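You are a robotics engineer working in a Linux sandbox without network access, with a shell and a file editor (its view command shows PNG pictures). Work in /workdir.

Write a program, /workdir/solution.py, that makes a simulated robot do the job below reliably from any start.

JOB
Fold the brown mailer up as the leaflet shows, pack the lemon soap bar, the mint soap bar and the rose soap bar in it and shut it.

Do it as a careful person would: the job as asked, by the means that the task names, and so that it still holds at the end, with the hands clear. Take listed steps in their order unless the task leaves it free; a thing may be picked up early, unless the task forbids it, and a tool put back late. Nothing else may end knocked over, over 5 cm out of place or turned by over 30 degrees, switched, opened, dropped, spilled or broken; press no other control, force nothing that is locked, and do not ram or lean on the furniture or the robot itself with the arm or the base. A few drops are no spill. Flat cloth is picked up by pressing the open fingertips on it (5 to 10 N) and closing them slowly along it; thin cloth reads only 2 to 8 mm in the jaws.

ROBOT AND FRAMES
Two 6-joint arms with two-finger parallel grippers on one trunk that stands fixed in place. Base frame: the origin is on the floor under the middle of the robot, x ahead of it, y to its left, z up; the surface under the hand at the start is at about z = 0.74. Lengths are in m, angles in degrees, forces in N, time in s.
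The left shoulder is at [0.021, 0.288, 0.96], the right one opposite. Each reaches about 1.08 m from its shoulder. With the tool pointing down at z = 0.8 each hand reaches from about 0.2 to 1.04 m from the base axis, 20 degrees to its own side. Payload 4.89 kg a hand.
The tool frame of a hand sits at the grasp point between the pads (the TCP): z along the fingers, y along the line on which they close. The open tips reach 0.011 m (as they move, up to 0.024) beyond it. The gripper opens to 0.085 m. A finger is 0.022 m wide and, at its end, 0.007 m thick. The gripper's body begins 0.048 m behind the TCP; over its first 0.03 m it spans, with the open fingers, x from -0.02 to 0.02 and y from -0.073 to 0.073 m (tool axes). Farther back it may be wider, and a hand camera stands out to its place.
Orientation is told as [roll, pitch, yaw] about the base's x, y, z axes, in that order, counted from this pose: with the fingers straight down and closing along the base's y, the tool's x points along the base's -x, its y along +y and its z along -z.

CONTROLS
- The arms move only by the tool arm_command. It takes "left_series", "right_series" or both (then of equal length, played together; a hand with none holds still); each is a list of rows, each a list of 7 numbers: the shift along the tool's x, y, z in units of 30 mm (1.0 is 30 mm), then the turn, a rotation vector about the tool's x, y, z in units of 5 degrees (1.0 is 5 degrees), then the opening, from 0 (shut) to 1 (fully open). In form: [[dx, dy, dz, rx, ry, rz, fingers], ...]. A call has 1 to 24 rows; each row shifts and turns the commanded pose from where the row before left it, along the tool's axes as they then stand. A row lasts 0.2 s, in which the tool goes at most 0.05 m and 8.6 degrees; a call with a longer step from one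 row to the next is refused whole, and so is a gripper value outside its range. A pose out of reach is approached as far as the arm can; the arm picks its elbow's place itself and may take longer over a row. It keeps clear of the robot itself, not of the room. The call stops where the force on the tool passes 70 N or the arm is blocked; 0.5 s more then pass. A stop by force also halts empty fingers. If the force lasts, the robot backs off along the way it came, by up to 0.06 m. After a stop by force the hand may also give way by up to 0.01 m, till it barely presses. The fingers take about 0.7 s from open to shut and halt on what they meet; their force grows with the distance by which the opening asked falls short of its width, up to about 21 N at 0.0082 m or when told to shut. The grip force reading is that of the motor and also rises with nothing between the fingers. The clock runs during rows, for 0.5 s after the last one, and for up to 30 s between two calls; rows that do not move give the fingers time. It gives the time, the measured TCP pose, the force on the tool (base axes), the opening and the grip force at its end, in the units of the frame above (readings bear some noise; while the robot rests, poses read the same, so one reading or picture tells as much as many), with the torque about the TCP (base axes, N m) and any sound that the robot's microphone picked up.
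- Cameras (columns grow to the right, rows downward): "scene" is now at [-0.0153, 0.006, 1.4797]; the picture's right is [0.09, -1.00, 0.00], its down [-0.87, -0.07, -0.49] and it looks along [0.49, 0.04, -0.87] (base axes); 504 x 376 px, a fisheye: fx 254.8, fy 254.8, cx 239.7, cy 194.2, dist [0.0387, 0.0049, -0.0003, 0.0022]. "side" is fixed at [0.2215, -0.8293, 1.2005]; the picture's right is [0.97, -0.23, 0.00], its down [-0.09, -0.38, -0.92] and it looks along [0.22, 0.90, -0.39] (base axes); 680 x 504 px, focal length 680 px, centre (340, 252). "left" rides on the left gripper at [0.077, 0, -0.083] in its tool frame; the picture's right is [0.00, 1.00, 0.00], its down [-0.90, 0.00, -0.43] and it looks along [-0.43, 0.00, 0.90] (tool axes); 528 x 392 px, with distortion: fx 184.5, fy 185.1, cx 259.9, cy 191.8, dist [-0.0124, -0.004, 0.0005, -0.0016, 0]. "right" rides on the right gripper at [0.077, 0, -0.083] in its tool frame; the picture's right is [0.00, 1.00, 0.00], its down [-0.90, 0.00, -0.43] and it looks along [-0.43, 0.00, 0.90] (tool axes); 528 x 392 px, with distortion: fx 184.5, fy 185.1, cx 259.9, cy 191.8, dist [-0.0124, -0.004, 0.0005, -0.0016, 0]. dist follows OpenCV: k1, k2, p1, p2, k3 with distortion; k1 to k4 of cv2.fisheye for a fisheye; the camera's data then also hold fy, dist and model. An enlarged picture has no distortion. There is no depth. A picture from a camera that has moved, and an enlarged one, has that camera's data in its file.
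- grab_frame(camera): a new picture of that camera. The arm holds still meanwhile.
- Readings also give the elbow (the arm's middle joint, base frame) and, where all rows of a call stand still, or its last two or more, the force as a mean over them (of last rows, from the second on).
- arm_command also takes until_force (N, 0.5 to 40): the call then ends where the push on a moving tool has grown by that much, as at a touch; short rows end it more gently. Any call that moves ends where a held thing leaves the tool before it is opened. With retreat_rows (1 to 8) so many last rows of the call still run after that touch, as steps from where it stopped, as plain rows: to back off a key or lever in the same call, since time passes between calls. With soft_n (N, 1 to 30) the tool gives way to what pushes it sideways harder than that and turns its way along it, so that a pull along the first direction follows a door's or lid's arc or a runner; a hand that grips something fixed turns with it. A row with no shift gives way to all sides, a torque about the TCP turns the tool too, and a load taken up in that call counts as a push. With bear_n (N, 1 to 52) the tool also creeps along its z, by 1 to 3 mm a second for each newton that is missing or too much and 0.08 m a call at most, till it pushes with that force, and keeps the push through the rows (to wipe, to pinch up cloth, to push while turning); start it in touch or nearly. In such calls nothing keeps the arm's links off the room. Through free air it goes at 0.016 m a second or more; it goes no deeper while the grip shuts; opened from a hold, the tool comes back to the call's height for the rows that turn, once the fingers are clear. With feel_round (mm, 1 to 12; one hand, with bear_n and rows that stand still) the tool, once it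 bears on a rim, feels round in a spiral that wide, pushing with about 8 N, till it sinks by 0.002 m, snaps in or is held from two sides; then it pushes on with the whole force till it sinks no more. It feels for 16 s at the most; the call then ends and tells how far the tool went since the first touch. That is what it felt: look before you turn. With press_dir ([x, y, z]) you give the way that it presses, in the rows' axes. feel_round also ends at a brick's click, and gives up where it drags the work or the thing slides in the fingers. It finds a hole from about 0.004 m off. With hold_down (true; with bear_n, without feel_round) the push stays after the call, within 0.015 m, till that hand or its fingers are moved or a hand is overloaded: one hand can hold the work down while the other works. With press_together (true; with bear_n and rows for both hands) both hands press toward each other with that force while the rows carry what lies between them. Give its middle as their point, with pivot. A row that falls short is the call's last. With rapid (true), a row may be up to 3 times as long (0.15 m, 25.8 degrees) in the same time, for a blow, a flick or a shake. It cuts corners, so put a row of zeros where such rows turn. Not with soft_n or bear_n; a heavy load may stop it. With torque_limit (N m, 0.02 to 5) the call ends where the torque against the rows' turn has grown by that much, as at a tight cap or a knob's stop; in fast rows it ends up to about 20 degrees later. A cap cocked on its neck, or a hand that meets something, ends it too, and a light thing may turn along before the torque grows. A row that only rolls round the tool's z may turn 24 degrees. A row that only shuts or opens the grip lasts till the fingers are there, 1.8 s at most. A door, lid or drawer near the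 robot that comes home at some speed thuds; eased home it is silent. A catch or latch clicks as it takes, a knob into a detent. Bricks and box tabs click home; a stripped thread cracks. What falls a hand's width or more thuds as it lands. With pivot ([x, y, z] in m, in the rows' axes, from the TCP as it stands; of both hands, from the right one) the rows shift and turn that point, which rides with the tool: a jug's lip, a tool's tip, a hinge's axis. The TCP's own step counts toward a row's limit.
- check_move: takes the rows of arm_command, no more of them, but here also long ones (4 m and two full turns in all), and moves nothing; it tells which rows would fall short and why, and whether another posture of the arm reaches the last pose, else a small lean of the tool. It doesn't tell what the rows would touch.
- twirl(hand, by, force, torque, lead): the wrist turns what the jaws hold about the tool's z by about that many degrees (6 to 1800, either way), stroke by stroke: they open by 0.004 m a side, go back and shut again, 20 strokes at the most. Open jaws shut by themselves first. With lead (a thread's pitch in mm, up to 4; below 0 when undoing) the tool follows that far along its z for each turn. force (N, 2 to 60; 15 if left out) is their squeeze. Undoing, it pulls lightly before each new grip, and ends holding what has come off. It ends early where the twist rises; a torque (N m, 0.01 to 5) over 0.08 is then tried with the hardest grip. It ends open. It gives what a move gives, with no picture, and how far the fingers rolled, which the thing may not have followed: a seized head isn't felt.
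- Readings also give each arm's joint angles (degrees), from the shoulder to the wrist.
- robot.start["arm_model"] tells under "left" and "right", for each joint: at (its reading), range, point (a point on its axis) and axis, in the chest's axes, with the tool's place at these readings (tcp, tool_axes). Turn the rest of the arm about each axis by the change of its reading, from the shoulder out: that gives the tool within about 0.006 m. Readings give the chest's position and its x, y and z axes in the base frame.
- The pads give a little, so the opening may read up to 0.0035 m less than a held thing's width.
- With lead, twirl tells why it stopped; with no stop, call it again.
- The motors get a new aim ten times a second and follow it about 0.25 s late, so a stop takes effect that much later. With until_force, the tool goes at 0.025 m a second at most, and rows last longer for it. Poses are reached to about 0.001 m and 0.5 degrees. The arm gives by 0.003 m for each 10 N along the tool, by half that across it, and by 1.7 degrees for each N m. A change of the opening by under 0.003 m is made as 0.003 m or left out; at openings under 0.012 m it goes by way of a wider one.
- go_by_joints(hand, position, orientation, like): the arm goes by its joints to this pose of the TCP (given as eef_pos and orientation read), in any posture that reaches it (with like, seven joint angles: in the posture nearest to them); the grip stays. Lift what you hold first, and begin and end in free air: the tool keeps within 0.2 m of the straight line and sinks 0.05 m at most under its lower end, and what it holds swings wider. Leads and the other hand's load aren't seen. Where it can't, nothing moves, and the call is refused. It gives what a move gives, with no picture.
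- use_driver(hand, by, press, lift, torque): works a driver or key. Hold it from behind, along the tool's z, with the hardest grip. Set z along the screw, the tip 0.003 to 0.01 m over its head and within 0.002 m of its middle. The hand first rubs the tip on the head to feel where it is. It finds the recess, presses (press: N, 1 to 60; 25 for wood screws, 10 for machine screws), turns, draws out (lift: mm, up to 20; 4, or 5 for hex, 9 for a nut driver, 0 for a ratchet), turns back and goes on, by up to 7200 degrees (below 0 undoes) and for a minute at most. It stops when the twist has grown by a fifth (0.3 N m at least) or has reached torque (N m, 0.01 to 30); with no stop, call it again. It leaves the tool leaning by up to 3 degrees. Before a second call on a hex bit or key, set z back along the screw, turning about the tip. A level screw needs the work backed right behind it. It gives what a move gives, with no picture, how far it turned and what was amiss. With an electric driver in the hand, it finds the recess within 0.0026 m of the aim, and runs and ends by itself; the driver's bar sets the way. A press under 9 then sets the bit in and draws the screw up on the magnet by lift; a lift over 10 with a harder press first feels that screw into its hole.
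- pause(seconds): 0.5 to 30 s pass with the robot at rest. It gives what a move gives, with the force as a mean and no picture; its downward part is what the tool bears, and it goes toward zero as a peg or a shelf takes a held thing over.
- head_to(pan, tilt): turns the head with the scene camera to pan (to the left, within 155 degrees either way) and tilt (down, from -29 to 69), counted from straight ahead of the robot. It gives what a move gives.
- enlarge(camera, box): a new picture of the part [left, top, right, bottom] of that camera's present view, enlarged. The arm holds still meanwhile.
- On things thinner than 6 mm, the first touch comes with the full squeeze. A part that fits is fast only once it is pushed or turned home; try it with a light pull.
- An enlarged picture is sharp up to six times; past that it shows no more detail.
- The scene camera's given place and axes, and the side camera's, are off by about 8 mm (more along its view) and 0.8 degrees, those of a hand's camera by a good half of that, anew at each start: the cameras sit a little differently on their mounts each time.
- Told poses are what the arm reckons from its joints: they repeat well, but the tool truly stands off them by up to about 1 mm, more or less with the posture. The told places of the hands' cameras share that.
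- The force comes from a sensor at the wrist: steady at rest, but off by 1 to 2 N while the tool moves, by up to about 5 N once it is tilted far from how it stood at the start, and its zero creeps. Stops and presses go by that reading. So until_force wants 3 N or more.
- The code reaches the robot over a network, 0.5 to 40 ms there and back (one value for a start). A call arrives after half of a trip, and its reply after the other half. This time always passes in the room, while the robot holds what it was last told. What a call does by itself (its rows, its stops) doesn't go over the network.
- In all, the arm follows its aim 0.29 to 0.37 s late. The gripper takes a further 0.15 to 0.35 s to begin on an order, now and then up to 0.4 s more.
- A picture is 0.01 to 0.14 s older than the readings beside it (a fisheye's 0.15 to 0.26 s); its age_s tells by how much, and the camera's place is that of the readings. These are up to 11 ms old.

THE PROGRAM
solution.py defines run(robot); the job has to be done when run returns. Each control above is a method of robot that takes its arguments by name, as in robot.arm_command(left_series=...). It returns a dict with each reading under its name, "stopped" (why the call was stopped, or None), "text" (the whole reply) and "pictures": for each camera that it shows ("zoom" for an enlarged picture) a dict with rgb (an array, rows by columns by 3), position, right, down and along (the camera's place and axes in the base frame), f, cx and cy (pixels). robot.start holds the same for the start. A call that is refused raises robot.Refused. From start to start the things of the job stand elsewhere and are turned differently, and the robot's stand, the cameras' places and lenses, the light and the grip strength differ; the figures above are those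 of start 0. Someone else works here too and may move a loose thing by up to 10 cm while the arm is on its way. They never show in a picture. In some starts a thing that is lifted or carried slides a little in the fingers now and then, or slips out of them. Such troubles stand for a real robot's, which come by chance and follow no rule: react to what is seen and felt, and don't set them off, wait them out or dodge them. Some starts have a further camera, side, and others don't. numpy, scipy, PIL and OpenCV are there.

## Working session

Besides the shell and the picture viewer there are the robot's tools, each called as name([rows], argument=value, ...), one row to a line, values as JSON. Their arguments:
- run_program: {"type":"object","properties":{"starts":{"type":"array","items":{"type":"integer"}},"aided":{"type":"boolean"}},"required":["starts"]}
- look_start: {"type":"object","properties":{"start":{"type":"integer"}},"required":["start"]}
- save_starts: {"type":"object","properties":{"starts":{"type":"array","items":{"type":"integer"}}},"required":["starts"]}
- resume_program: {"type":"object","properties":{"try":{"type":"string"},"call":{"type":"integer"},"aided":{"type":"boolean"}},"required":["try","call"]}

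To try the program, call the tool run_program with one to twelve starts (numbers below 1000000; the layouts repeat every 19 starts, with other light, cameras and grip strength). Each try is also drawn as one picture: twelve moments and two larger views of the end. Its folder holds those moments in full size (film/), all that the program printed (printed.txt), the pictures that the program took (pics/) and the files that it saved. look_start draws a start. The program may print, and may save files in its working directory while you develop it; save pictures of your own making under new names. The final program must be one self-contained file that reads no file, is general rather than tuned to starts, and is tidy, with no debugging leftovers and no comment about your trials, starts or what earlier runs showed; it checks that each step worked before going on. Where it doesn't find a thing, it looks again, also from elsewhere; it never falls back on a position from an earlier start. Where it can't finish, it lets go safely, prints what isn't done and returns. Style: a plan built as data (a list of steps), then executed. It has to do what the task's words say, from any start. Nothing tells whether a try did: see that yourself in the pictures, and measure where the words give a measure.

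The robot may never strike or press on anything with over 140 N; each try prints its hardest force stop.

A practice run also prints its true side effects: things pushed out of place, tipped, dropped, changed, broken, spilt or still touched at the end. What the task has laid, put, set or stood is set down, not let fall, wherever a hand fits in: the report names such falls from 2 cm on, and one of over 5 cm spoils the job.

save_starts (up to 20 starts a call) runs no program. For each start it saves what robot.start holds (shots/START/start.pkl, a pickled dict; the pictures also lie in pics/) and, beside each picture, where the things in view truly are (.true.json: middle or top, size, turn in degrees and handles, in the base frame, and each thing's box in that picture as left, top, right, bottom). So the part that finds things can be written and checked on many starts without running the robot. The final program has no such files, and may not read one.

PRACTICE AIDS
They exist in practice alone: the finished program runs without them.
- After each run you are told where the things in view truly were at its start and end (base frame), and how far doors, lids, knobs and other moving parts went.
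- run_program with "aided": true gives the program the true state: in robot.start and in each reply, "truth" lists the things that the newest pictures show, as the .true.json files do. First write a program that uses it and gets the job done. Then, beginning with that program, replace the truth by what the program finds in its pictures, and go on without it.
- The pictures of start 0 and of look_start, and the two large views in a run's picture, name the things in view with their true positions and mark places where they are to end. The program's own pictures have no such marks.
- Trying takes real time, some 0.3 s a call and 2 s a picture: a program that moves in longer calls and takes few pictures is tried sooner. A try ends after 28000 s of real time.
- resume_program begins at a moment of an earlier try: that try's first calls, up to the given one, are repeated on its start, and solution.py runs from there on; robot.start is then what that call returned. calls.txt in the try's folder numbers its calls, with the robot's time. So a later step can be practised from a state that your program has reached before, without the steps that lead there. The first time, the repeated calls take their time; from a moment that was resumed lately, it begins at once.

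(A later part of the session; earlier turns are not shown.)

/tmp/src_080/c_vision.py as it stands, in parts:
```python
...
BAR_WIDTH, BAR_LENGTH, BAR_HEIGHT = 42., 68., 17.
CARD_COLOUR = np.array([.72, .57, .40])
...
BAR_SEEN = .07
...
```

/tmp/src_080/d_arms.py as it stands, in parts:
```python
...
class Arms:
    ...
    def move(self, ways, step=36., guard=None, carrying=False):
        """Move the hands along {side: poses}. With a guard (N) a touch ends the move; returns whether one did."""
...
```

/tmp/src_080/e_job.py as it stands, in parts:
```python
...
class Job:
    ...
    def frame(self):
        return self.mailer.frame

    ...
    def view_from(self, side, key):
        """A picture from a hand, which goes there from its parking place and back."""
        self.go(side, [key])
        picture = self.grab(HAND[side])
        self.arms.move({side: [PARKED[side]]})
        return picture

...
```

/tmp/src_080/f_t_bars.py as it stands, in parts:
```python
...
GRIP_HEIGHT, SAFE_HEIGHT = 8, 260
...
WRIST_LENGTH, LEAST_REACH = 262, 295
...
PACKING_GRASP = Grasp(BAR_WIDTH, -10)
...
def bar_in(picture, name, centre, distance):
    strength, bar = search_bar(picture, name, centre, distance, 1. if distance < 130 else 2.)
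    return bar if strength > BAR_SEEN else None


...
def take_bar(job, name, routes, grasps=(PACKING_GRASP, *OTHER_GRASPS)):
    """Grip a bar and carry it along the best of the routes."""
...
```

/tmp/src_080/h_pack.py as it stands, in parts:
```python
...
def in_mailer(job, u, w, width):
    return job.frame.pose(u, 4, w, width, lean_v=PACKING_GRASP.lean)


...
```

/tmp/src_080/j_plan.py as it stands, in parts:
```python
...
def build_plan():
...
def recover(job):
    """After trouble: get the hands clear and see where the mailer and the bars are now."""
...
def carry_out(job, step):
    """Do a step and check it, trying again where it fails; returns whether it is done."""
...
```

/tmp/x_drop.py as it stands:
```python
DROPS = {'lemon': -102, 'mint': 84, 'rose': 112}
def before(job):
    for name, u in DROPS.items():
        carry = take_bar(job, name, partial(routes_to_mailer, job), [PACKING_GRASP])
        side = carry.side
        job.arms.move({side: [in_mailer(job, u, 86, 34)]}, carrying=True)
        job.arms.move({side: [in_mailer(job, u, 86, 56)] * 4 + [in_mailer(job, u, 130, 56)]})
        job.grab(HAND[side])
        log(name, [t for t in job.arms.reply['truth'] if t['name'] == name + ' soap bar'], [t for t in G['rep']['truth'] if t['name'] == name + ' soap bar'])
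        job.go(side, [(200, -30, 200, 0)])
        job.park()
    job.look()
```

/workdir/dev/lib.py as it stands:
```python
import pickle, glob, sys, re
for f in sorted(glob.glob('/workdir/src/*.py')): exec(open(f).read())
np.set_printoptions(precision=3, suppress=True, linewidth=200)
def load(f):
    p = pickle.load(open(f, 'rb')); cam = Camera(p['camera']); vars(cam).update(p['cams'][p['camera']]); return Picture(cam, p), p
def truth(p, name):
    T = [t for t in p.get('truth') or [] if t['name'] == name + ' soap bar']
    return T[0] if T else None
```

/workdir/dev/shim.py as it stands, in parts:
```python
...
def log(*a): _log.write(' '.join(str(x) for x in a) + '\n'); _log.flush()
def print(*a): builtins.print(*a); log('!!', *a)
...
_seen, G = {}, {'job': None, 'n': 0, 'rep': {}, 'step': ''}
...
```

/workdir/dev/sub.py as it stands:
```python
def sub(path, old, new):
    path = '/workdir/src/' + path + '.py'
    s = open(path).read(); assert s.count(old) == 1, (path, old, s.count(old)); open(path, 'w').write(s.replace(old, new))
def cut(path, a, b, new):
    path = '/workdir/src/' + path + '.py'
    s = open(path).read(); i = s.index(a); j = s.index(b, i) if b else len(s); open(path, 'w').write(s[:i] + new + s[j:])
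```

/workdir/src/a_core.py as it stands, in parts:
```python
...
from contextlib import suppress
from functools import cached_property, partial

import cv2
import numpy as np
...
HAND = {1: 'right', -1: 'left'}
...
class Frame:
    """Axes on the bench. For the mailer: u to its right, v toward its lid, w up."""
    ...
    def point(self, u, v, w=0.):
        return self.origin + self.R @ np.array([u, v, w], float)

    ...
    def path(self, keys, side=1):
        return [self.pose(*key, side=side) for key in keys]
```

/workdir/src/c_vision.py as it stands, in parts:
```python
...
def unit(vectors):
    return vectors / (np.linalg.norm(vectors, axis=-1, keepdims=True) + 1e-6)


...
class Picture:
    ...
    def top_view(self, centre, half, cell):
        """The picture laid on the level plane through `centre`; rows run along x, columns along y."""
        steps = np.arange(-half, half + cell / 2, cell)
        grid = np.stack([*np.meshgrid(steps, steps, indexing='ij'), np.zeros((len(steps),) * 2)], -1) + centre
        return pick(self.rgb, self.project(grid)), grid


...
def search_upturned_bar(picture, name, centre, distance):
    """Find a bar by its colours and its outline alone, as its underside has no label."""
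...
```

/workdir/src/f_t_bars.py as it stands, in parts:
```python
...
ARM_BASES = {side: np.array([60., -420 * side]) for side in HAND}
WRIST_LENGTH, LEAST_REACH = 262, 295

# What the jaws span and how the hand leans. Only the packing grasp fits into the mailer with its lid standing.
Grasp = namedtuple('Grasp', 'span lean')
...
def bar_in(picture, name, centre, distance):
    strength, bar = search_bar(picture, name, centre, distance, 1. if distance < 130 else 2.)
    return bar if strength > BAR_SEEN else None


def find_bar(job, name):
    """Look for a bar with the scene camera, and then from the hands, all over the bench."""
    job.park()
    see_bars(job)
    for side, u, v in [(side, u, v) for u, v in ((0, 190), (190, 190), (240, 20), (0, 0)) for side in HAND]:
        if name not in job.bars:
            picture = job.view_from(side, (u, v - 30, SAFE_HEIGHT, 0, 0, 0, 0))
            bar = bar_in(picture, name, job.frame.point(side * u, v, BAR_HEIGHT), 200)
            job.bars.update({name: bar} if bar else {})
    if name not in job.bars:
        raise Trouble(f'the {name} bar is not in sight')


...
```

```bash
cd /workdir && python3 - <<'E'
import sys; sys.path.insert(0,'dev')
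from sub import *
sub('f_t_bars', "    return bar if strength > BAR_SEEN else None\n", "    return bar if strength > BAR_SEEN else search_upturned_bar(picture, name, centre, distance)\n")
sub('f_t_bars', """    for side, u, v in [(side, u, v) for u, v in ((0, 190), (190, 190), (240, 20), (0, 0)) for side in HAND]:
        if name not in job.bars:
            picture = job.view_from(side, (u, v - 30, SAFE_HEIGHT, 0, 0, 0, 0))
            bar = bar_in(picture, name, job.frame.point(side * u, v, BAR_HEIGHT), 200)
""", """    for (u, v, w), side in product(LOOKOUTS, HAND):
        if name not in job.bars:
            bar = bar_in(job.view_from(side, (u, v, w)), name, job.frame.point(side * u, v + 30, BAR_HEIGHT), 200)
""")
sub('f_t_bars', """WRIST_LENGTH, LEAST_REACH = 262, 295
""", """WRIST_LENGTH, LEAST_REACH = 262, 295
LOOKOUTS = [(140, -30, 160), (0, 160, SAFE_HEIGHT), (190, 160, SAFE_HEIGHT), (240, -10, SAFE_HEIGHT), (20, -30, 160)]
""")
sub('a_core', "from functools import cached_property, partial\n", "from functools import cached_property, partial\nfrom itertools import product\n")
E
cat > /tmp/x_drop0.py <<'E'
def before(job):
    for (name, u), step in zip(DROPS.items(), build_plan()[12:15]):
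        G['step'] = step.name; log('== drop', name, u)
        carry = take_bar(job, name, partial(routes_to_mailer, job), [PACKING_GRASP])
        side = carry.side; u *= side
        job.arms.move({side: [in_mailer(job, u, 86, 34)]}, carrying=True)
        job.arms.move({side: [in_mailer(job, u, 86, 56)] * 4})
        recover(job)
        log('landed', [(t['centre'], t.get('tilt')) for t in G['rep']['truth'] if t['name'] == name + ' soap bar'])
        if not carry_out(job, step): log('!! FAILED'); return
E
(echo "DROPS = {'lemon': 102, 'mint': 84, 'rose': 112}"; cat /tmp/x_drop0.py) > /tmp/x_drop.py
dev/build resume=runs/078_start98/s12.pkl extra=/tmp/x_drop.py last=12
```

```text
resume at call 225
```

resume_program(try="078_start98", call=225, aided=true)

```text
start 98: the program ran to its end; ended at 1384 s after 571 calls; force stops 0; side effects: parcel lemon was dropped, not set down; lemon soap bar was let fall 7 cm into its place; picture: runs/082_start98/film.png
truly, at the start (base frame, m): brown mailer middle [0.451, -0.13, 0.741], turned -90.0 degrees; lemon soap bar middle [0.67, 0.091, 0.748], turned -22.0 degrees; brown mailer inside top [0.455, -0.13, 0.743], turned -90.0 degrees; mint soap bar middle [0.567, -0.361, 0.748], turned -87.0 degrees; rose soap bar middle [0.735, -0.271, 0.748], turned 158.0 degrees; filter housing middle [0.575, -0.453, 0.789], turned -90.0 degrees; filter housing middle [0.485, -0.453, 0.789], turned -90.0 degrees; carbon cartridge middle [0.5, -0.535, 0.783], turned -90.0 degrees; mineral cartridge middle [0.58, -0.535, 0.783], turned -90.0 degrees; filter housing middle [0.665, -0.453, 0.789], turned -90.0 degrees; silt cartridge middle [0.66, -0.535, 0.783], turned -90.0 degrees; red ringed valve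 middle [0.55, 0.28, 0.774], turned -90.0 degrees; blue button middle [0.62, 0.28, 0.747], turned -90.0 degrees; brown mailer left lid wing middle [0.614, -0.024, 0.741], turned to 0.0 degrees (shut 90.0, open 0.0); brown mailer right inner wall middle [0.452, -0.324, 0.741], turned to -0.0 degrees (shut 90.0, open 0.0); brown mailer left back ear middle [0.532, -0.017, 0.741], turned to 0.0 degrees (shut 90.0, open 0.0)
truly, at the end (base frame, m): brown mailer middle [0.446, -0.096, 0.741], turned -85.0 degrees; lemon soap bar middle [0.434, 0.035, 0.748], turned 95.0 degrees; brown mailer inside top [0.45, -0.095, 0.743], turned -85.0 degrees; mint soap bar middle [0.567, -0.361, 0.748], turned -87.0 degrees; rose soap bar middle [0.735, -0.271, 0.748], turned 158.0 degrees; brown mailer right lid wing middle [0.508, -0.196, 0.854], turned to 0.2 degrees (shut 90.0, open 0.0); brown mailer right wall top middle [0.454, -0.186, 0.804], turned to 93.1 degrees (shut 90.0, open 0.0); valve collar middle [0.455, 0.385, 0.754], turned -90.0 degrees; filter housing middle [0.485, -0.453, 0.789], turned -90.0 degrees; spout ring middle [0.467, 0.305, 0.746], turned -90.0 degrees; brown mailer right outer wall middle [0.454, -0.189, 0.773], turned to 89.6 degrees (shut 90.0, open 0.0); brown mailer right inner wall middle [0.454, -0.182, 0.773], turned to 86.2 degrees (shut 90.0, open 0.0); brown mailer tuck flap middle [0.499, -0.091, 0.932], turned to -1.4 degrees (shut 90.0, open 0.0); blue ringed valve middle [0.55, 0.338, 0.774], turned -90.0 degrees; brown mailer right back ear middle [0.483, -0.183, 0.772], turned to 89.4 degrees (shut 90.0, open 0.0); red ringed valve middle [0.55, 0.28, 0.774], turned -90.0 degrees
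truly, parts that move: brown mailer left lid wing turns from 90 (shut) to 0 (open) degrees: 0 at the start, 0 to 0.5 on the way, 0.5 at the end; brown mailer right inner wall turns from 90 (shut) to 0 (open) degrees: -0 at the start, -0 to 86.2 on the way, 86.2 at the end; brown mailer left back ear turns from 90 (shut) to 0 (open) degrees: 0 at the start, 0 to 0 on the way, 0 at the end; brown mailer right lid wing turns from 90 (shut) to 0 (open) degrees: 0.2 at the start, 0.2 to 0.2 on the way, 0.2 at the end; brown mailer right wall top turns from 90 (shut) to 0 (open) degrees: 93.1 at the start, 93.1 to 93.1 on the way, 93.1 at the end; brown mailer right outer wall turns from 90 (shut) to 0 (open) degrees: 89.6 at the start, 89.6 to 89.6 on the way, 89.6 at the end; brown mailer tuck flap turns from 90 (shut) to 0 (open) degrees: -1.4 at the start, -1.4 to -1.4 on the way, -1.4 at the end; brown mailer right back ear turns from 90 (shut) to 0 (open) degrees: 89.4 at the start, 89.4 to 89.4 on the way, 89.4 at the end
Trouble while trying to pack the lemon soap bar: the lemon bar is not where it was seen
Trouble while trying to pack the lemon soap bar: the lemon bar is not where it was seen
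Trouble while trying to pack the lemon soap bar: the lemon bar is not where it was seen
Trouble while trying to pack the lemon soap bar: the lemon bar is not in sight
Trouble while trying to pack the lemon soap bar: the lemon bar is not where it was seen
Trouble while trying to pack the lemon soap bar: the lemon bar is not where it was seen
Trouble while trying to pack the lemon soap bar: the lemon bar is not where it was seen
Trouble while trying to pack the lemon soap bar: the lemon bar is not in sight
```

```bash
cd /workdir && cut -c1-175 runs/082*/log.txt | grep -vE '^  fit'
```

```text
== drop lemon 102
  carry -1 (42.0, -10) yaw -21 [[-165, 240, 36, -21], [-220, 240, 36, -84], [-220, -25, 36, -84], [-165, -15, 86, -84]] tight 0 0.0s
 228 l -153.9,234.6,79.0 F -0,-0,0 w59.2 | BW=89 LWT=92 M-0.1,-1.5/0.2 RIW=86 ROW=90 RWT=93 lemo(-166,238,8/63) mint(276,96,8/-2) rose(201,271,8/63)
  bar 230 lemon 0.17 at [-165.2  240.4   63.9] err [ 2.  -0.2  1. ]
  carry -1 (42.0, -10) yaw -21 [[-165, 240, 36, -21], [-220, 240, 36, -84], [-220, -25, 36, -84], [-165, -15, 86, -84]] tight 0 0.0s
 231 l -159.0,237.2,52.8 F -0,-0,0 w59.2 | 
 232 l -166.0,240.1,8.1 F -0,-0,1 w59.2 | 
 233 l -165.6,240.5,8.7 F 0,-0,-1 w42.3 | lemo(-165,239,11/63)
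 234 l -165.5,-15.6,87.3 F -0,-0,-1 w42.3 | FW=91 LFE=90 LIW=88 LOW=90 lemo(-165,-18,89/-1)
 235 l -102.7,3.9,87.7 F -1,-0,-2 w42.3 | lemo(-103,2,90/-1)
 236 l -102.4,4.6,86.4 F -0,-0,-0 w55.9 | lemo(-131,-2,8/-0/t180)
 240 l -190.5,5.5,260.2 F -0,-0,-2 w76.0 | M0.9,-1.2/-0.1
 241 r 221.2,-47.1,209.5 F -1,1,0 l -416.7,10.0,211.1 F 0,0,-0 | RBE=89
  bar 244 mint 0.31 at [273.8  96.8  -2.1] err [1.  0.9 0. ]
  bar 244 rose 0.28 at [199.  270.2  63.9] err [-1.   0.9  1. ]
landed [([0.434, 0.035, 0.748], 180)]
 245 r 220.1,-47.1,209.4 F -1,1,-0 l -417.5,10.9,211.0 F 0,0,-0 | M-0.0,-1.1/-0.1
  bar 247 mint 0.31 at [273.8  96.8  -2.1] err [1.  0.9 0. ]
  bar 247 rose 0.27 at [199.  270.2  63.9] err [-1.   0.9  1. ]
  carry -1 (68.0, -35) yaw -180 [[-130, 0, 36, -180], [-180, 0, 36, -180], [-179, -24, 36, -180], [-195, -24, 36, -180], [-195, -24, 25, -180]] tight 889 1.0s
 280 l -173.1,4.5,67.2 F -1,0,-2 w85.0 | 
  bar 282 lemon 0.03 at [-61.8 -86.4 -14.1] err [-78.5 -77.3 -14. ]
  bar 286 mint 0.31 at [273.8  96.8  -2.1] err [1.  0.9 0. ]
  bar 286 rose 0.27 at [199.  270.2  63.9] err [-1.   0.9  1. ]
  carry -1 (68.0, -35) yaw -177 [[-129, 1, 36, -176], [-179, 1, 36, -176], [-179, -24, 36, -176], [-195, -24, 36, -176], [-195, -24, 25, -176]] tight 779 1.0s
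 295 l -172.5,3.2,67.0 F -1,1,-2 w85.0 | 
  bar 297 lemon 0.02 at [-77.5  80.7  -5.1] err [ 86.5 -46.6  -5. ]
  bar 301 mint 0.31 at [273.8  96.8  -5.1] err [ 1.   0.9 -3. ]
  bar 301 rose 0.28 at [199.  270.2  63.9] err [-1.   0.9  1. ]
  carry -1 (68.0, -35) yaw -175 [[-129, 0, 36, -175], [-179, 0, 36, -175], [-179, -24, 36, -175], [-195, -24, 36, -175], [-195, -24, 25, -175]] tight 661 0.8s
 310 l -173.2,1.3,66.6 F -1,1,-2 w85.0 | 
  bar 312 lemon 0.02 at [-17.6  99.4  24.9] err [ 110.5 -104.6   25. ]
  bar 316 mint 0.31 at [273.8  96.8  -5.1] err [ 1.   0.9 -3. ]
  bar 316 rose 0.27 at [199.  270.2  63.9] err [-1.   0.9  1. ]
  carry -1 (68.0, -35) yaw -180 [[-130, 0, 36, -180], [-180, 0, 36, -180], [-179, -24, 36, -180], [-195, -24, 36, -180], [-195, -24, 25, -180]] tight 788 0.9s
 325 l -174.4,3.9,67.0 F -1,0,-2 w85.0 | 
  bar 327 lemon 0.04 at [-30.4 -98.2 -20.1] err [ -87.5 -109.6  -20. ]
!! Trouble while trying to pack the lemon soap bar: the lemon bar is not where it was seen
  bar 334 mint 0.30 at [273.8  96.9  -2.1] err [1.  0.9 0. ]
  bar 334 rose 0.28 at [199.  270.3  63.9] err [-1.   0.9  1. ]
  bar 337 mint 0.31 at [273.8  96.9  -2.1] err [1.  0.9 0. ]
  bar 337 rose 0.28 at [199.  270.3  63.9] err [-1.   0.9  1. ]
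  carry -1 (68.0, -35) yaw -180 [[-130, 0, 36, -180], [-180, 0, 36, -180], [-179, -24, 36, -180], [-194, -24, 36, -180], [-194, -24, 25, -180]] tight 788 0.9s
 346 l -173.6,4.4,66.7 F -1,0,-2 w84.8 | 
  bar 348 lemon 0.02 at [-29.2 -96.3 -23.1] err [ -85.6 -110.7  -23. ]
  bar 352 mint 0.31 at [273.8  96.9  -2.1] err [1.  0.9 0. ]
  bar 352 rose 0.28 at [199.  270.3  63.9] err [-1.   0.9  1. ]
  carry -1 (68.0, -35) yaw -175 [[-129, 0, 36, -175], [-179, 0, 36, -175], [-179, -24, 36, -175], [-194, -24, 36, -175], [-194, -24, 25, -175]] tight 661 0.8s
 361 l -172.3,0.7,66.8 F -1,0,-2 w85.0 | 
  bar 363 lemon 0.01 at [-123.4   61.8   39.9] err [63.4 -2.7 40. ]
  bar 367 mint 0.32 at [273.8  96.9  -5.1] err [ 1.   0.9 -3. ]
  bar 367 rose 0.28 at [199.  270.3  63.9] err [-1.   0.9  1. ]
  carry -1 (68.0, -35) yaw -175 [[-129, 0, 36, -175], [-179, 0, 36, -175], [-179, -24, 36, -175], [-194, -24, 36, -175], [-194, -24, 25, -175]] tight 661 0.7s
 376 l -172.6,1.7,66.7 F -1,1,-2 w85.0 | 
  bar 378 lemon 0.03 at [-11.6  98.9  21.9] err [ 110.4 -110.7   22. ]
  bar 382 mint 0.31 at [273.8  96.9  -2.1] err [1.  0.9 0. ]
  bar 382 rose 0.28 at [199.  270.3  63.9] err [-1.   0.9  1. ]
  carry -1 (68.0, -35) yaw -180 [[-130, 1, 36, -180], [-179, 1, 36, -180], [-179, -24, 36, -180], [-194, -24, 36, -180], [-194, -24, 25, -180]] tight 810 0.9s
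 391 l -173.3,6.2,66.8 F -0,1,-1 w84.8 | 
  bar 393 lemon 0.02 at [-30.3 -97.2 -26.1] err [ -86.6 -109.7  -26. ]
!! Trouble while trying to pack the lemon soap bar: the lemon bar is not where it was seen
  bar 400 mint 0.30 at [273.8  96.9  -2.1] err [1.  0.9 0. ]
  bar 400 rose 0.28 at [199.  270.3  63.9] err [-1.   0.9  1. ]
  bar 403 mint 0.31 at [273.8  96.9  -2.1] err [1.  0.9 0. ]
  bar 403 rose 0.29 at [199.  270.3  63.9] err [-1.   0.9  1. ]
  carry -1 (68.0, -35) yaw -180 [[-130, 1, 36, -180], [-179, 1, 36, -180], [-179, -24, 36, -180], [-194, -24, 36, -180], [-194, -24, 25, -180]] tight 810 0.8s
 412 l -173.4,5.5,66.4 F -0,1,-2 w84.8 | 
  bar 414 lemon 0.02 at [-63.3 -85.2 -17.1] err [-77.5 -75.7 -17. ]
  bar 418 mint 0.32 at [273.8  96.9  -2.1] err [1.  0.9 0. ]
  bar 418 rose 0.27 at [199.  270.3  63.9] err [-1.   0.9  1. ]
  carry -1 (68.0, -35) yaw -180 [[-130, 0, 36, -180], [-179, 0, 36, -180], [-179, -24, 36, -180], [-194, -24, 36, -180], [-194, -24, 25, -180]] tight 788 0.9s
 427 l -172.9,5.0,66.3 F -0,1,-2 w85.0 | 
  bar 429 lemon 0.02 at [-62.4 -86.3 -17.1] err [-78.5 -76.7 -17. ]
  bar 433 mint 0.31 at [273.8  96.9  -2.1] err [1.  0.9 0. ]
  bar 433 rose 0.28 at [199.  270.3  63.9] err [-1.   0.9  1. ]
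  carry -1 (68.0, -35) yaw -180 [[-130, 1, 36, -180], [-179, 1, 36, -180], [-179, -24, 36, -180], [-194, -24, 36, -180], [-194, -24, 25, -180]] tight 810 0.9s
 442 l -173.3,5.7,66.8 F 0,1,-2 w84.8 | 
  bar 444 lemon 0.01 at [-63.3 -85.2 -20.1] err [-77.5 -75.7 -20. ]
  bar 448 mint 0.32 at [273.8  96.9  -2.1] err [1.  0.9 0. ]
  bar 448 rose 0.28 at [199.  270.3  63.9] err [-1.   0.9  1. ]
  carry -1 (68.0, -35) yaw -180 [[-130, 1, 36, -180], [-179, 1, 36, -180], [-179, -24, 36, -180], [-194, -24, 36, -180], [-194, -24, 25, -180]] tight 810 0.9s
 457 l -173.4,6.7,67.2 F -0,1,-2 w85.0 | 
  bar 459 lemon 0.02 at [-30.3 -97.2 -20.1] err [ -86.5 -109.7  -20. ]
!! Trouble while trying to pack the lemon soap bar: the lemon bar is not where it was seen
  bar 466 mint 0.32 at [273.7  97.1  -2.1] err [1.  0.8 0. ]
  bar 466 rose 0.27 at [198.9 270.5  63.9] err [-1.   0.8  1. ]
  bar 469 mint 0.31 at [273.7  97.1  -2.1] err [1.  0.8 0. ]
  bar 469 rose 0.28 at [198.9 270.5  63.9] err [-1.   0.8  1. ]
  carry -1 (68.0, -35) yaw -180 [[-130, 2, 36, -180], [-180, 2, 36, -180], [-180, -24, 36, -180], [-195, -24, 36, -180], [-195, -24, 25, -180]] tight 828 0.9s
 478 l -173.4,7.2,66.4 F -1,1,-2 w84.8 | 
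  bar 480 lemon 0.02 at [-66.9  87.8   9.9] err [ 94.4 -56.7  10. ]
  bar 484 mint 0.30 at [273.7  97.1  -2.1] err [1.  0.8 0. ]
  bar 484 rose 0.27 at [198.9 270.5  63.9] err [-1.   0.8  1. ]
  carry -1 (68.0, -35) yaw -180 [[-130, 2, 36, -180], [-180, 2, 36, -180], [-180, -24, 36, -180], [-195, -24, 36, -180], [-195, -24, 25, -180]] tight 828 0.9s
 493 l -173.0,7.4,66.9 F -0,1,-2 w85.0 | 
  bar 495 lemon 0.01 at [-41.8 -92.1 -23.1] err [-82.6 -97.7 -23. ]
  bar 499 mint 0.31 at [273.7  97.1  -2.1] err [1.  0.8 0. ]
  bar 499 rose 0.28 at [198.9 270.5  63.9] err [-1.   0.8  1. ]
!! Trouble while trying to pack the lemon soap bar: the lemon bar is not in sight
  bar 547 mint 0.31 at [273.8  97.   -2.1] err [1.  0.9 0. ]
  bar 547 rose 0.28 at [199.  270.4  63.9] err [-1.   0.9  1. ]
  bar 550 mint 0.31 at [273.8  97.   -2.1] err [1.  0.9 0. ]
  bar 550 rose 0.28 at [199.  270.4  63.9] err [-1.   0.9  1. ]
  carry -1 (68.0, -35) yaw -180 [[-130, 2, 36, -180], [-180, 2, 36, -180], [-180, -24, 36, -180], [-195, -25, 36, -180], [-195, -25, 25, -180]] tight 831 1.0s
 559 l -173.7,7.8,67.4 F 0,1,-2 w84.8 | 
  bar 561 lemon 0.01 at [-48.8 -90.5 -20.1] err [-81.7 -90.7 -20. ]
  bar 565 mint 0.32 at [273.8  97.   -5.1] err [ 1.   0.9 -3. ]
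  bar 565 rose 0.27 at [199.  270.4  63.9] err [-1.   0.9  1. ]
  carry -1 (68.0, -35) yaw -180 [[-130, 1, 36, -180], [-180, 1, 36, -180], [-180, -24, 36, -180], [-195, -25, 36, -180], [-195, -25, 25, -180]] tight 811 1.2s
 574 l -173.2,7.0,67.8 F -0,1,-1 w84.8 | 
  bar 576 lemon 0.02 at [-126.5   61.    45.9] err [62.3  0.3 46. ]
  bar 580 mint 0.32 at [273.8  97.   -2.1] err [1.  0.9 0. ]
  bar 580 rose 0.28 at [199.  270.4  63.9] err [-1.   0.9  1. ]
  carry -1 (68.0, -35) yaw -174 [[-129, 1, 36, -174], [-180, 1, 36, -174], [-180, -24, 36, -174], [-195, -25, 36, -174], [-195, -25, 25, -174]] tight 643 1.1s
 589 l -172.5,2.0,67.5 F 1,1,-2 w85.0 | 
  bar 591 lemon 0.02 at [-80.5  81.   -8.1] err [ 86.3 -43.7  -8. ]
  bar 595 mint 0.31 at [273.8  97.   -5.1] err [ 1.   0.9 -3. ]
  bar 595 rose 0.26 at [198.9 268.4  63.9] err [-3.   0.9  1. ]
  carry -1 (68.0, -35) yaw -176 [[-130, 0, 36, -176], [-180, 0, 36, -176], [-180, -24, 36, -176], [-195, -25, 36, -176], [-195, -25, 25, -176]] tight 565 1.0s
 604 l -173.3,3.2,68.0 F -1,0,-2 w84.8 | 
  bar 606 lemon 0.02 at [-18.8  97.5  24.9] err [ 108.3 -103.7   25. ]
!! Trouble while trying to pack the lemon soap bar: the lemon bar is not where it was seen
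  bar 613 mint 0.31 at [273.7  97.1  -2.1] err [1.  0.7 0. ]
  bar 613 rose 0.29 at [198.9 270.4  63.9] err [-1.   0.7  1. ]
  bar 616 mint 0.31 at [273.7  97.1  -2.1] err [1.  0.7 0. ]
  bar 616 rose 0.28 at [198.9 270.4  63.9] err [-1.   0.7  1. ]
  carry -1 (68.0, -35) yaw -180 [[-130, 2, 36, -180], [-179, 2, 36, -180], [-179, -24, 36, -180], [-194, -25, 36, -180], [-194, -25, 25, -180]] tight 828 1.2s
 625 l -173.7,7.4,67.4 F 1,1,-2 w84.8 | 
  bar 627 lemon 0.01 at [-11.9  96.    6.9] err [ 107.5 -110.8    7. ]
  bar 631 mint 0.31 at [273.7  97.1  -2.1] err [1.  0.7 0. ]
  bar 631 rose 0.28 at [198.9 270.4  63.9] err [-1.   0.7  1. ]
  carry -1 (68.0, -35) yaw -180 [[-130, 1, 36, -180], [-179, 1, 36, -180], [-179, -24, 36, -180], [-194, -25, 36, -180], [-194, -25, 25, -180]] tight 809 1.1s
 640 l -173.9,7.2,67.8 F 0,0,-2 w85.0 | 
  bar 642 lemon 0.01 at [-30.2 -97.2 -20.1] err [ -86.5 -109.8  -20. ]
  bar 646 mint 0.31 at [273.7  97.1  -2.1] err [1.  0.7 0. ]
  bar 646 rose 0.28 at [198.9 270.4  63.9] err [-1.   0.7  1. ]
  carry -1 (68.0, -35) yaw -175 [[-129, 1, 36, -175], [-179, 1, 36, -175], [-179, -24, 36, -175], [-194, -25, 36, -175], [-194, -25, 25, -175]] tight 684 0.8s
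 655 l -172.4,3.6,67.7 F 1,0,-2 w84.8 | 
  bar 657 lemon 0.03 at [-20.7  98.8  18.9] err [ 109.5 -101.8   19. ]
  bar 661 mint 0.31 at [273.7  97.1  -2.1] err [1.  0.7 0. ]
  bar 661 rose 0.28 at [198.9 270.4  63.9] err [-1.   0.7  1. ]
  carry -1 (68.0, -35) yaw -180 [[-130, 2, 36, -180], [-179, 2, 36, -180], [-179, -24, 36, -180], [-194, -25, 36, -180], [-194, -25, 25, -180]] tight 828 1.2s
 670 l -173.5,8.0,68.0 F 0,1,-2 w85.0 | 
  bar 672 lemon 0.01 at [-121.2  -93.   -14.1] err [-90.5 -18.8 -14. ]
!! Trouble while trying to pack the lemon soap bar: the lemon bar is not where it was seen
  bar 679 mint 0.31 at [273.8  97.1  -2.1] err [1.  0.7 0. ]
  bar 679 rose 0.27 at [198.9 270.4  63.9] err [-1.   0.7  1. ]
  bar 682 mint 0.31 at [273.8  97.1  -2.1] err [1.  0.7 0. ]
  bar 682 rose 0.28 at [198.9 270.4  63.9] err [-1.   0.7  1. ]
  carry -1 (68.0, -35) yaw -180 [[-130, 2, 36, -180], [-179, 2, 36, -180], [-180, -24, 36, -180], [-194, -25, 36, -180], [-194, -25, 25, -180]] tight 829 1.2s
 691 l -173.3,7.7,67.9 F 0,1,-2 w84.8 | 
  bar 693 lemon 0.01 at [-126.5   61.    45.9] err [62.4  0.2 46. ]
  bar 697 mint 0.30 at [273.8  97.1  -2.1] err [1.  0.7 0. ]
  bar 697 rose 0.29 at [198.9 270.4  63.9] err [-1.   0.7  1. ]
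  carry -1 (68.0, -35) yaw -176 [[-130, 1, 36, -176], [-180, 1, 36, -176], [-180, -24, 36, -176], [-194, -25, 36, -176], [-194, -25, 25, -176]] tight 597 1.0s
 706 l -173.8,4.2,68.5 F 1,0,-2 w84.8 | 
  bar 708 lemon 0.02 at [-78.5  81.8  -2.1] err [ 87.4 -45.8  -2. ]
  bar 712 mint 0.31 at [273.8  97.1  -2.1] err [1.  0.7 0. ]
  bar 712 rose 0.29 at [198.9 270.4  63.9] err [-1.   0.7  1. ]
  carry -1 (68.0, -35) yaw -180 [[-130, 2, 36, -180], [-179, 2, 36, -180], [-180, -24, 36, -180], [-194, -25, 36, -180], [-194, -25, 25, -180]] tight 829 1.2s
 721 l -173.2,7.4,68.3 F 0,1,-2 w84.8 | 
  bar 723 lemon 0.01 at [-127.4   62.1   42.9] err [63.4  1.2 43. ]
  bar 727 mint 0.31 at [273.8  97.1  -2.1] err [1.  0.7 0. ]
  bar 727 rose 0.28 at [198.9 270.4  63.9] err [-1.   0.7  1. ]
  carry -1 (68.0, -35) yaw -180 [[-130, 2, 36, -180], [-179, 2, 36, -180], [-180, -24, 36, -180], [-194, -25, 36, -180], [-194, -25, 25, -180]] tight 829 1.1s
 736 l -173.1,7.7,68.4 F 0,0,-2 w84.8 | 
  bar 738 lemon 0.01 at [-59.4 -86.5 -23.1] err [-78.6 -79.8 -23. ]
!! Trouble while trying to pack the lemon soap bar: the lemon bar is not where it was seen
  bar 745 mint 0.30 at [273.8  97.1  -2.1] err [1.  0.7 0. ]
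  bar 745 rose 0.27 at [198.9 270.5  63.9] err [-1.   0.7  1. ]
  bar 748 mint 0.30 at [273.8  97.1  -2.1] err [1.  0.7 0. ]
  bar 748 rose 0.28 at [198.9 270.5  63.9] err [-1.   0.7  1. ]
!! Trouble while trying to pack the lemon soap bar: the lemon bar is not in sight
  bar 796 mint 0.31 at [273.8  96.8  -2.1] err [1.  0.8 0. ]
  bar 796 rose 0.28 at [199.  270.2  63.9] err [-1.   0.8  1. ]
!! FAILED
ALL BW=89 FW=91 LFE=90 LIW=88 LOW=90 LWT=92 RBE=89 RIW=86 ROW=90 RWT=93
END 1383.8
```

```bash
cd /workdir && ls runs/082*/v2[4-9]*.pkl | xargs -n1 basename | tr '\n' ' '; cat > /tmp/und2.py <<'E'
exec(open('/workdir/dev/lib.py').read())
from PIL import Image
rows = []
for a in sys.argv[1:]:
    f, name = a.split(':')
    pic, p = load(glob.glob('runs/' + f.replace('/', '*/v') + '.pkl')[0]); t = truth(p, name); c = np.array(t['centre']) * 1000 if t else Frame(*p['mailer'][:4]).point(-130, 0, 8)
    view, grid = pic.top_view(c, 100, .8)
    v = cv2.GaussianBlur(view, (0, 0), 1.1) * CARD_COLOUR / pic.camera.card; colours = unit(v)
    protos = [CARD_COLOUR, pic.camera.bench * CARD_COLOUR / pic.camera.card] + [c for n in BAR_COLOURS for c in BAR_COLOURS[n]]
    k = np.argmax(colours @ unit(np.array(protos)).T, -1)
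    pal = np.array([(120, 80, 40), (0, 60, 0), (255, 255, 150), (255, 200, 0), (170, 255, 200), (0, 220, 0), (255, 190, 200), (255, 0, 120)])
    print(a, colours[125, 125], view[125, 125])
    rows.append(np.vstack([np.clip(view * 1.2, 0, 255), pal[k]]))
Image.fromarray(np.uint8(np.hstack(rows))).save('/tmp/m.png')
E
python3 /tmp/und2.py 082/254:lemon 082/278:lemon 082/282:lemon 082/293:lemon 082/297:lemon 082/247:lemon
```

```text
v242.pkl v243.pkl v244.pkl v246.pkl v247.pkl v250.pkl v254.pkl v258.pkl v262.pkl v266.pkl v270.pkl v274.pkl v278.pkl v282.pkl v285.pkl v286.pkl v289.pkl v293.pkl v297.pkl 082/254:lemon [0.677 0.604 0.421] [216.646 211.031 159.373]
082/278:lemon [0.677 0.605 0.418] [215.429 209.897 156.619]
082/282:lemon [0.71  0.607 0.357] [197.5   184.094 118.   ]
082/293:lemon [0.678 0.603 0.419] [189.107 183.389 137.389]
082/297:lemon [0.707 0.605 0.367] [193.    180.281 118.805]
082/247:lemon [0.689 0.598 0.411] [200.312 178.588 125.631]
```

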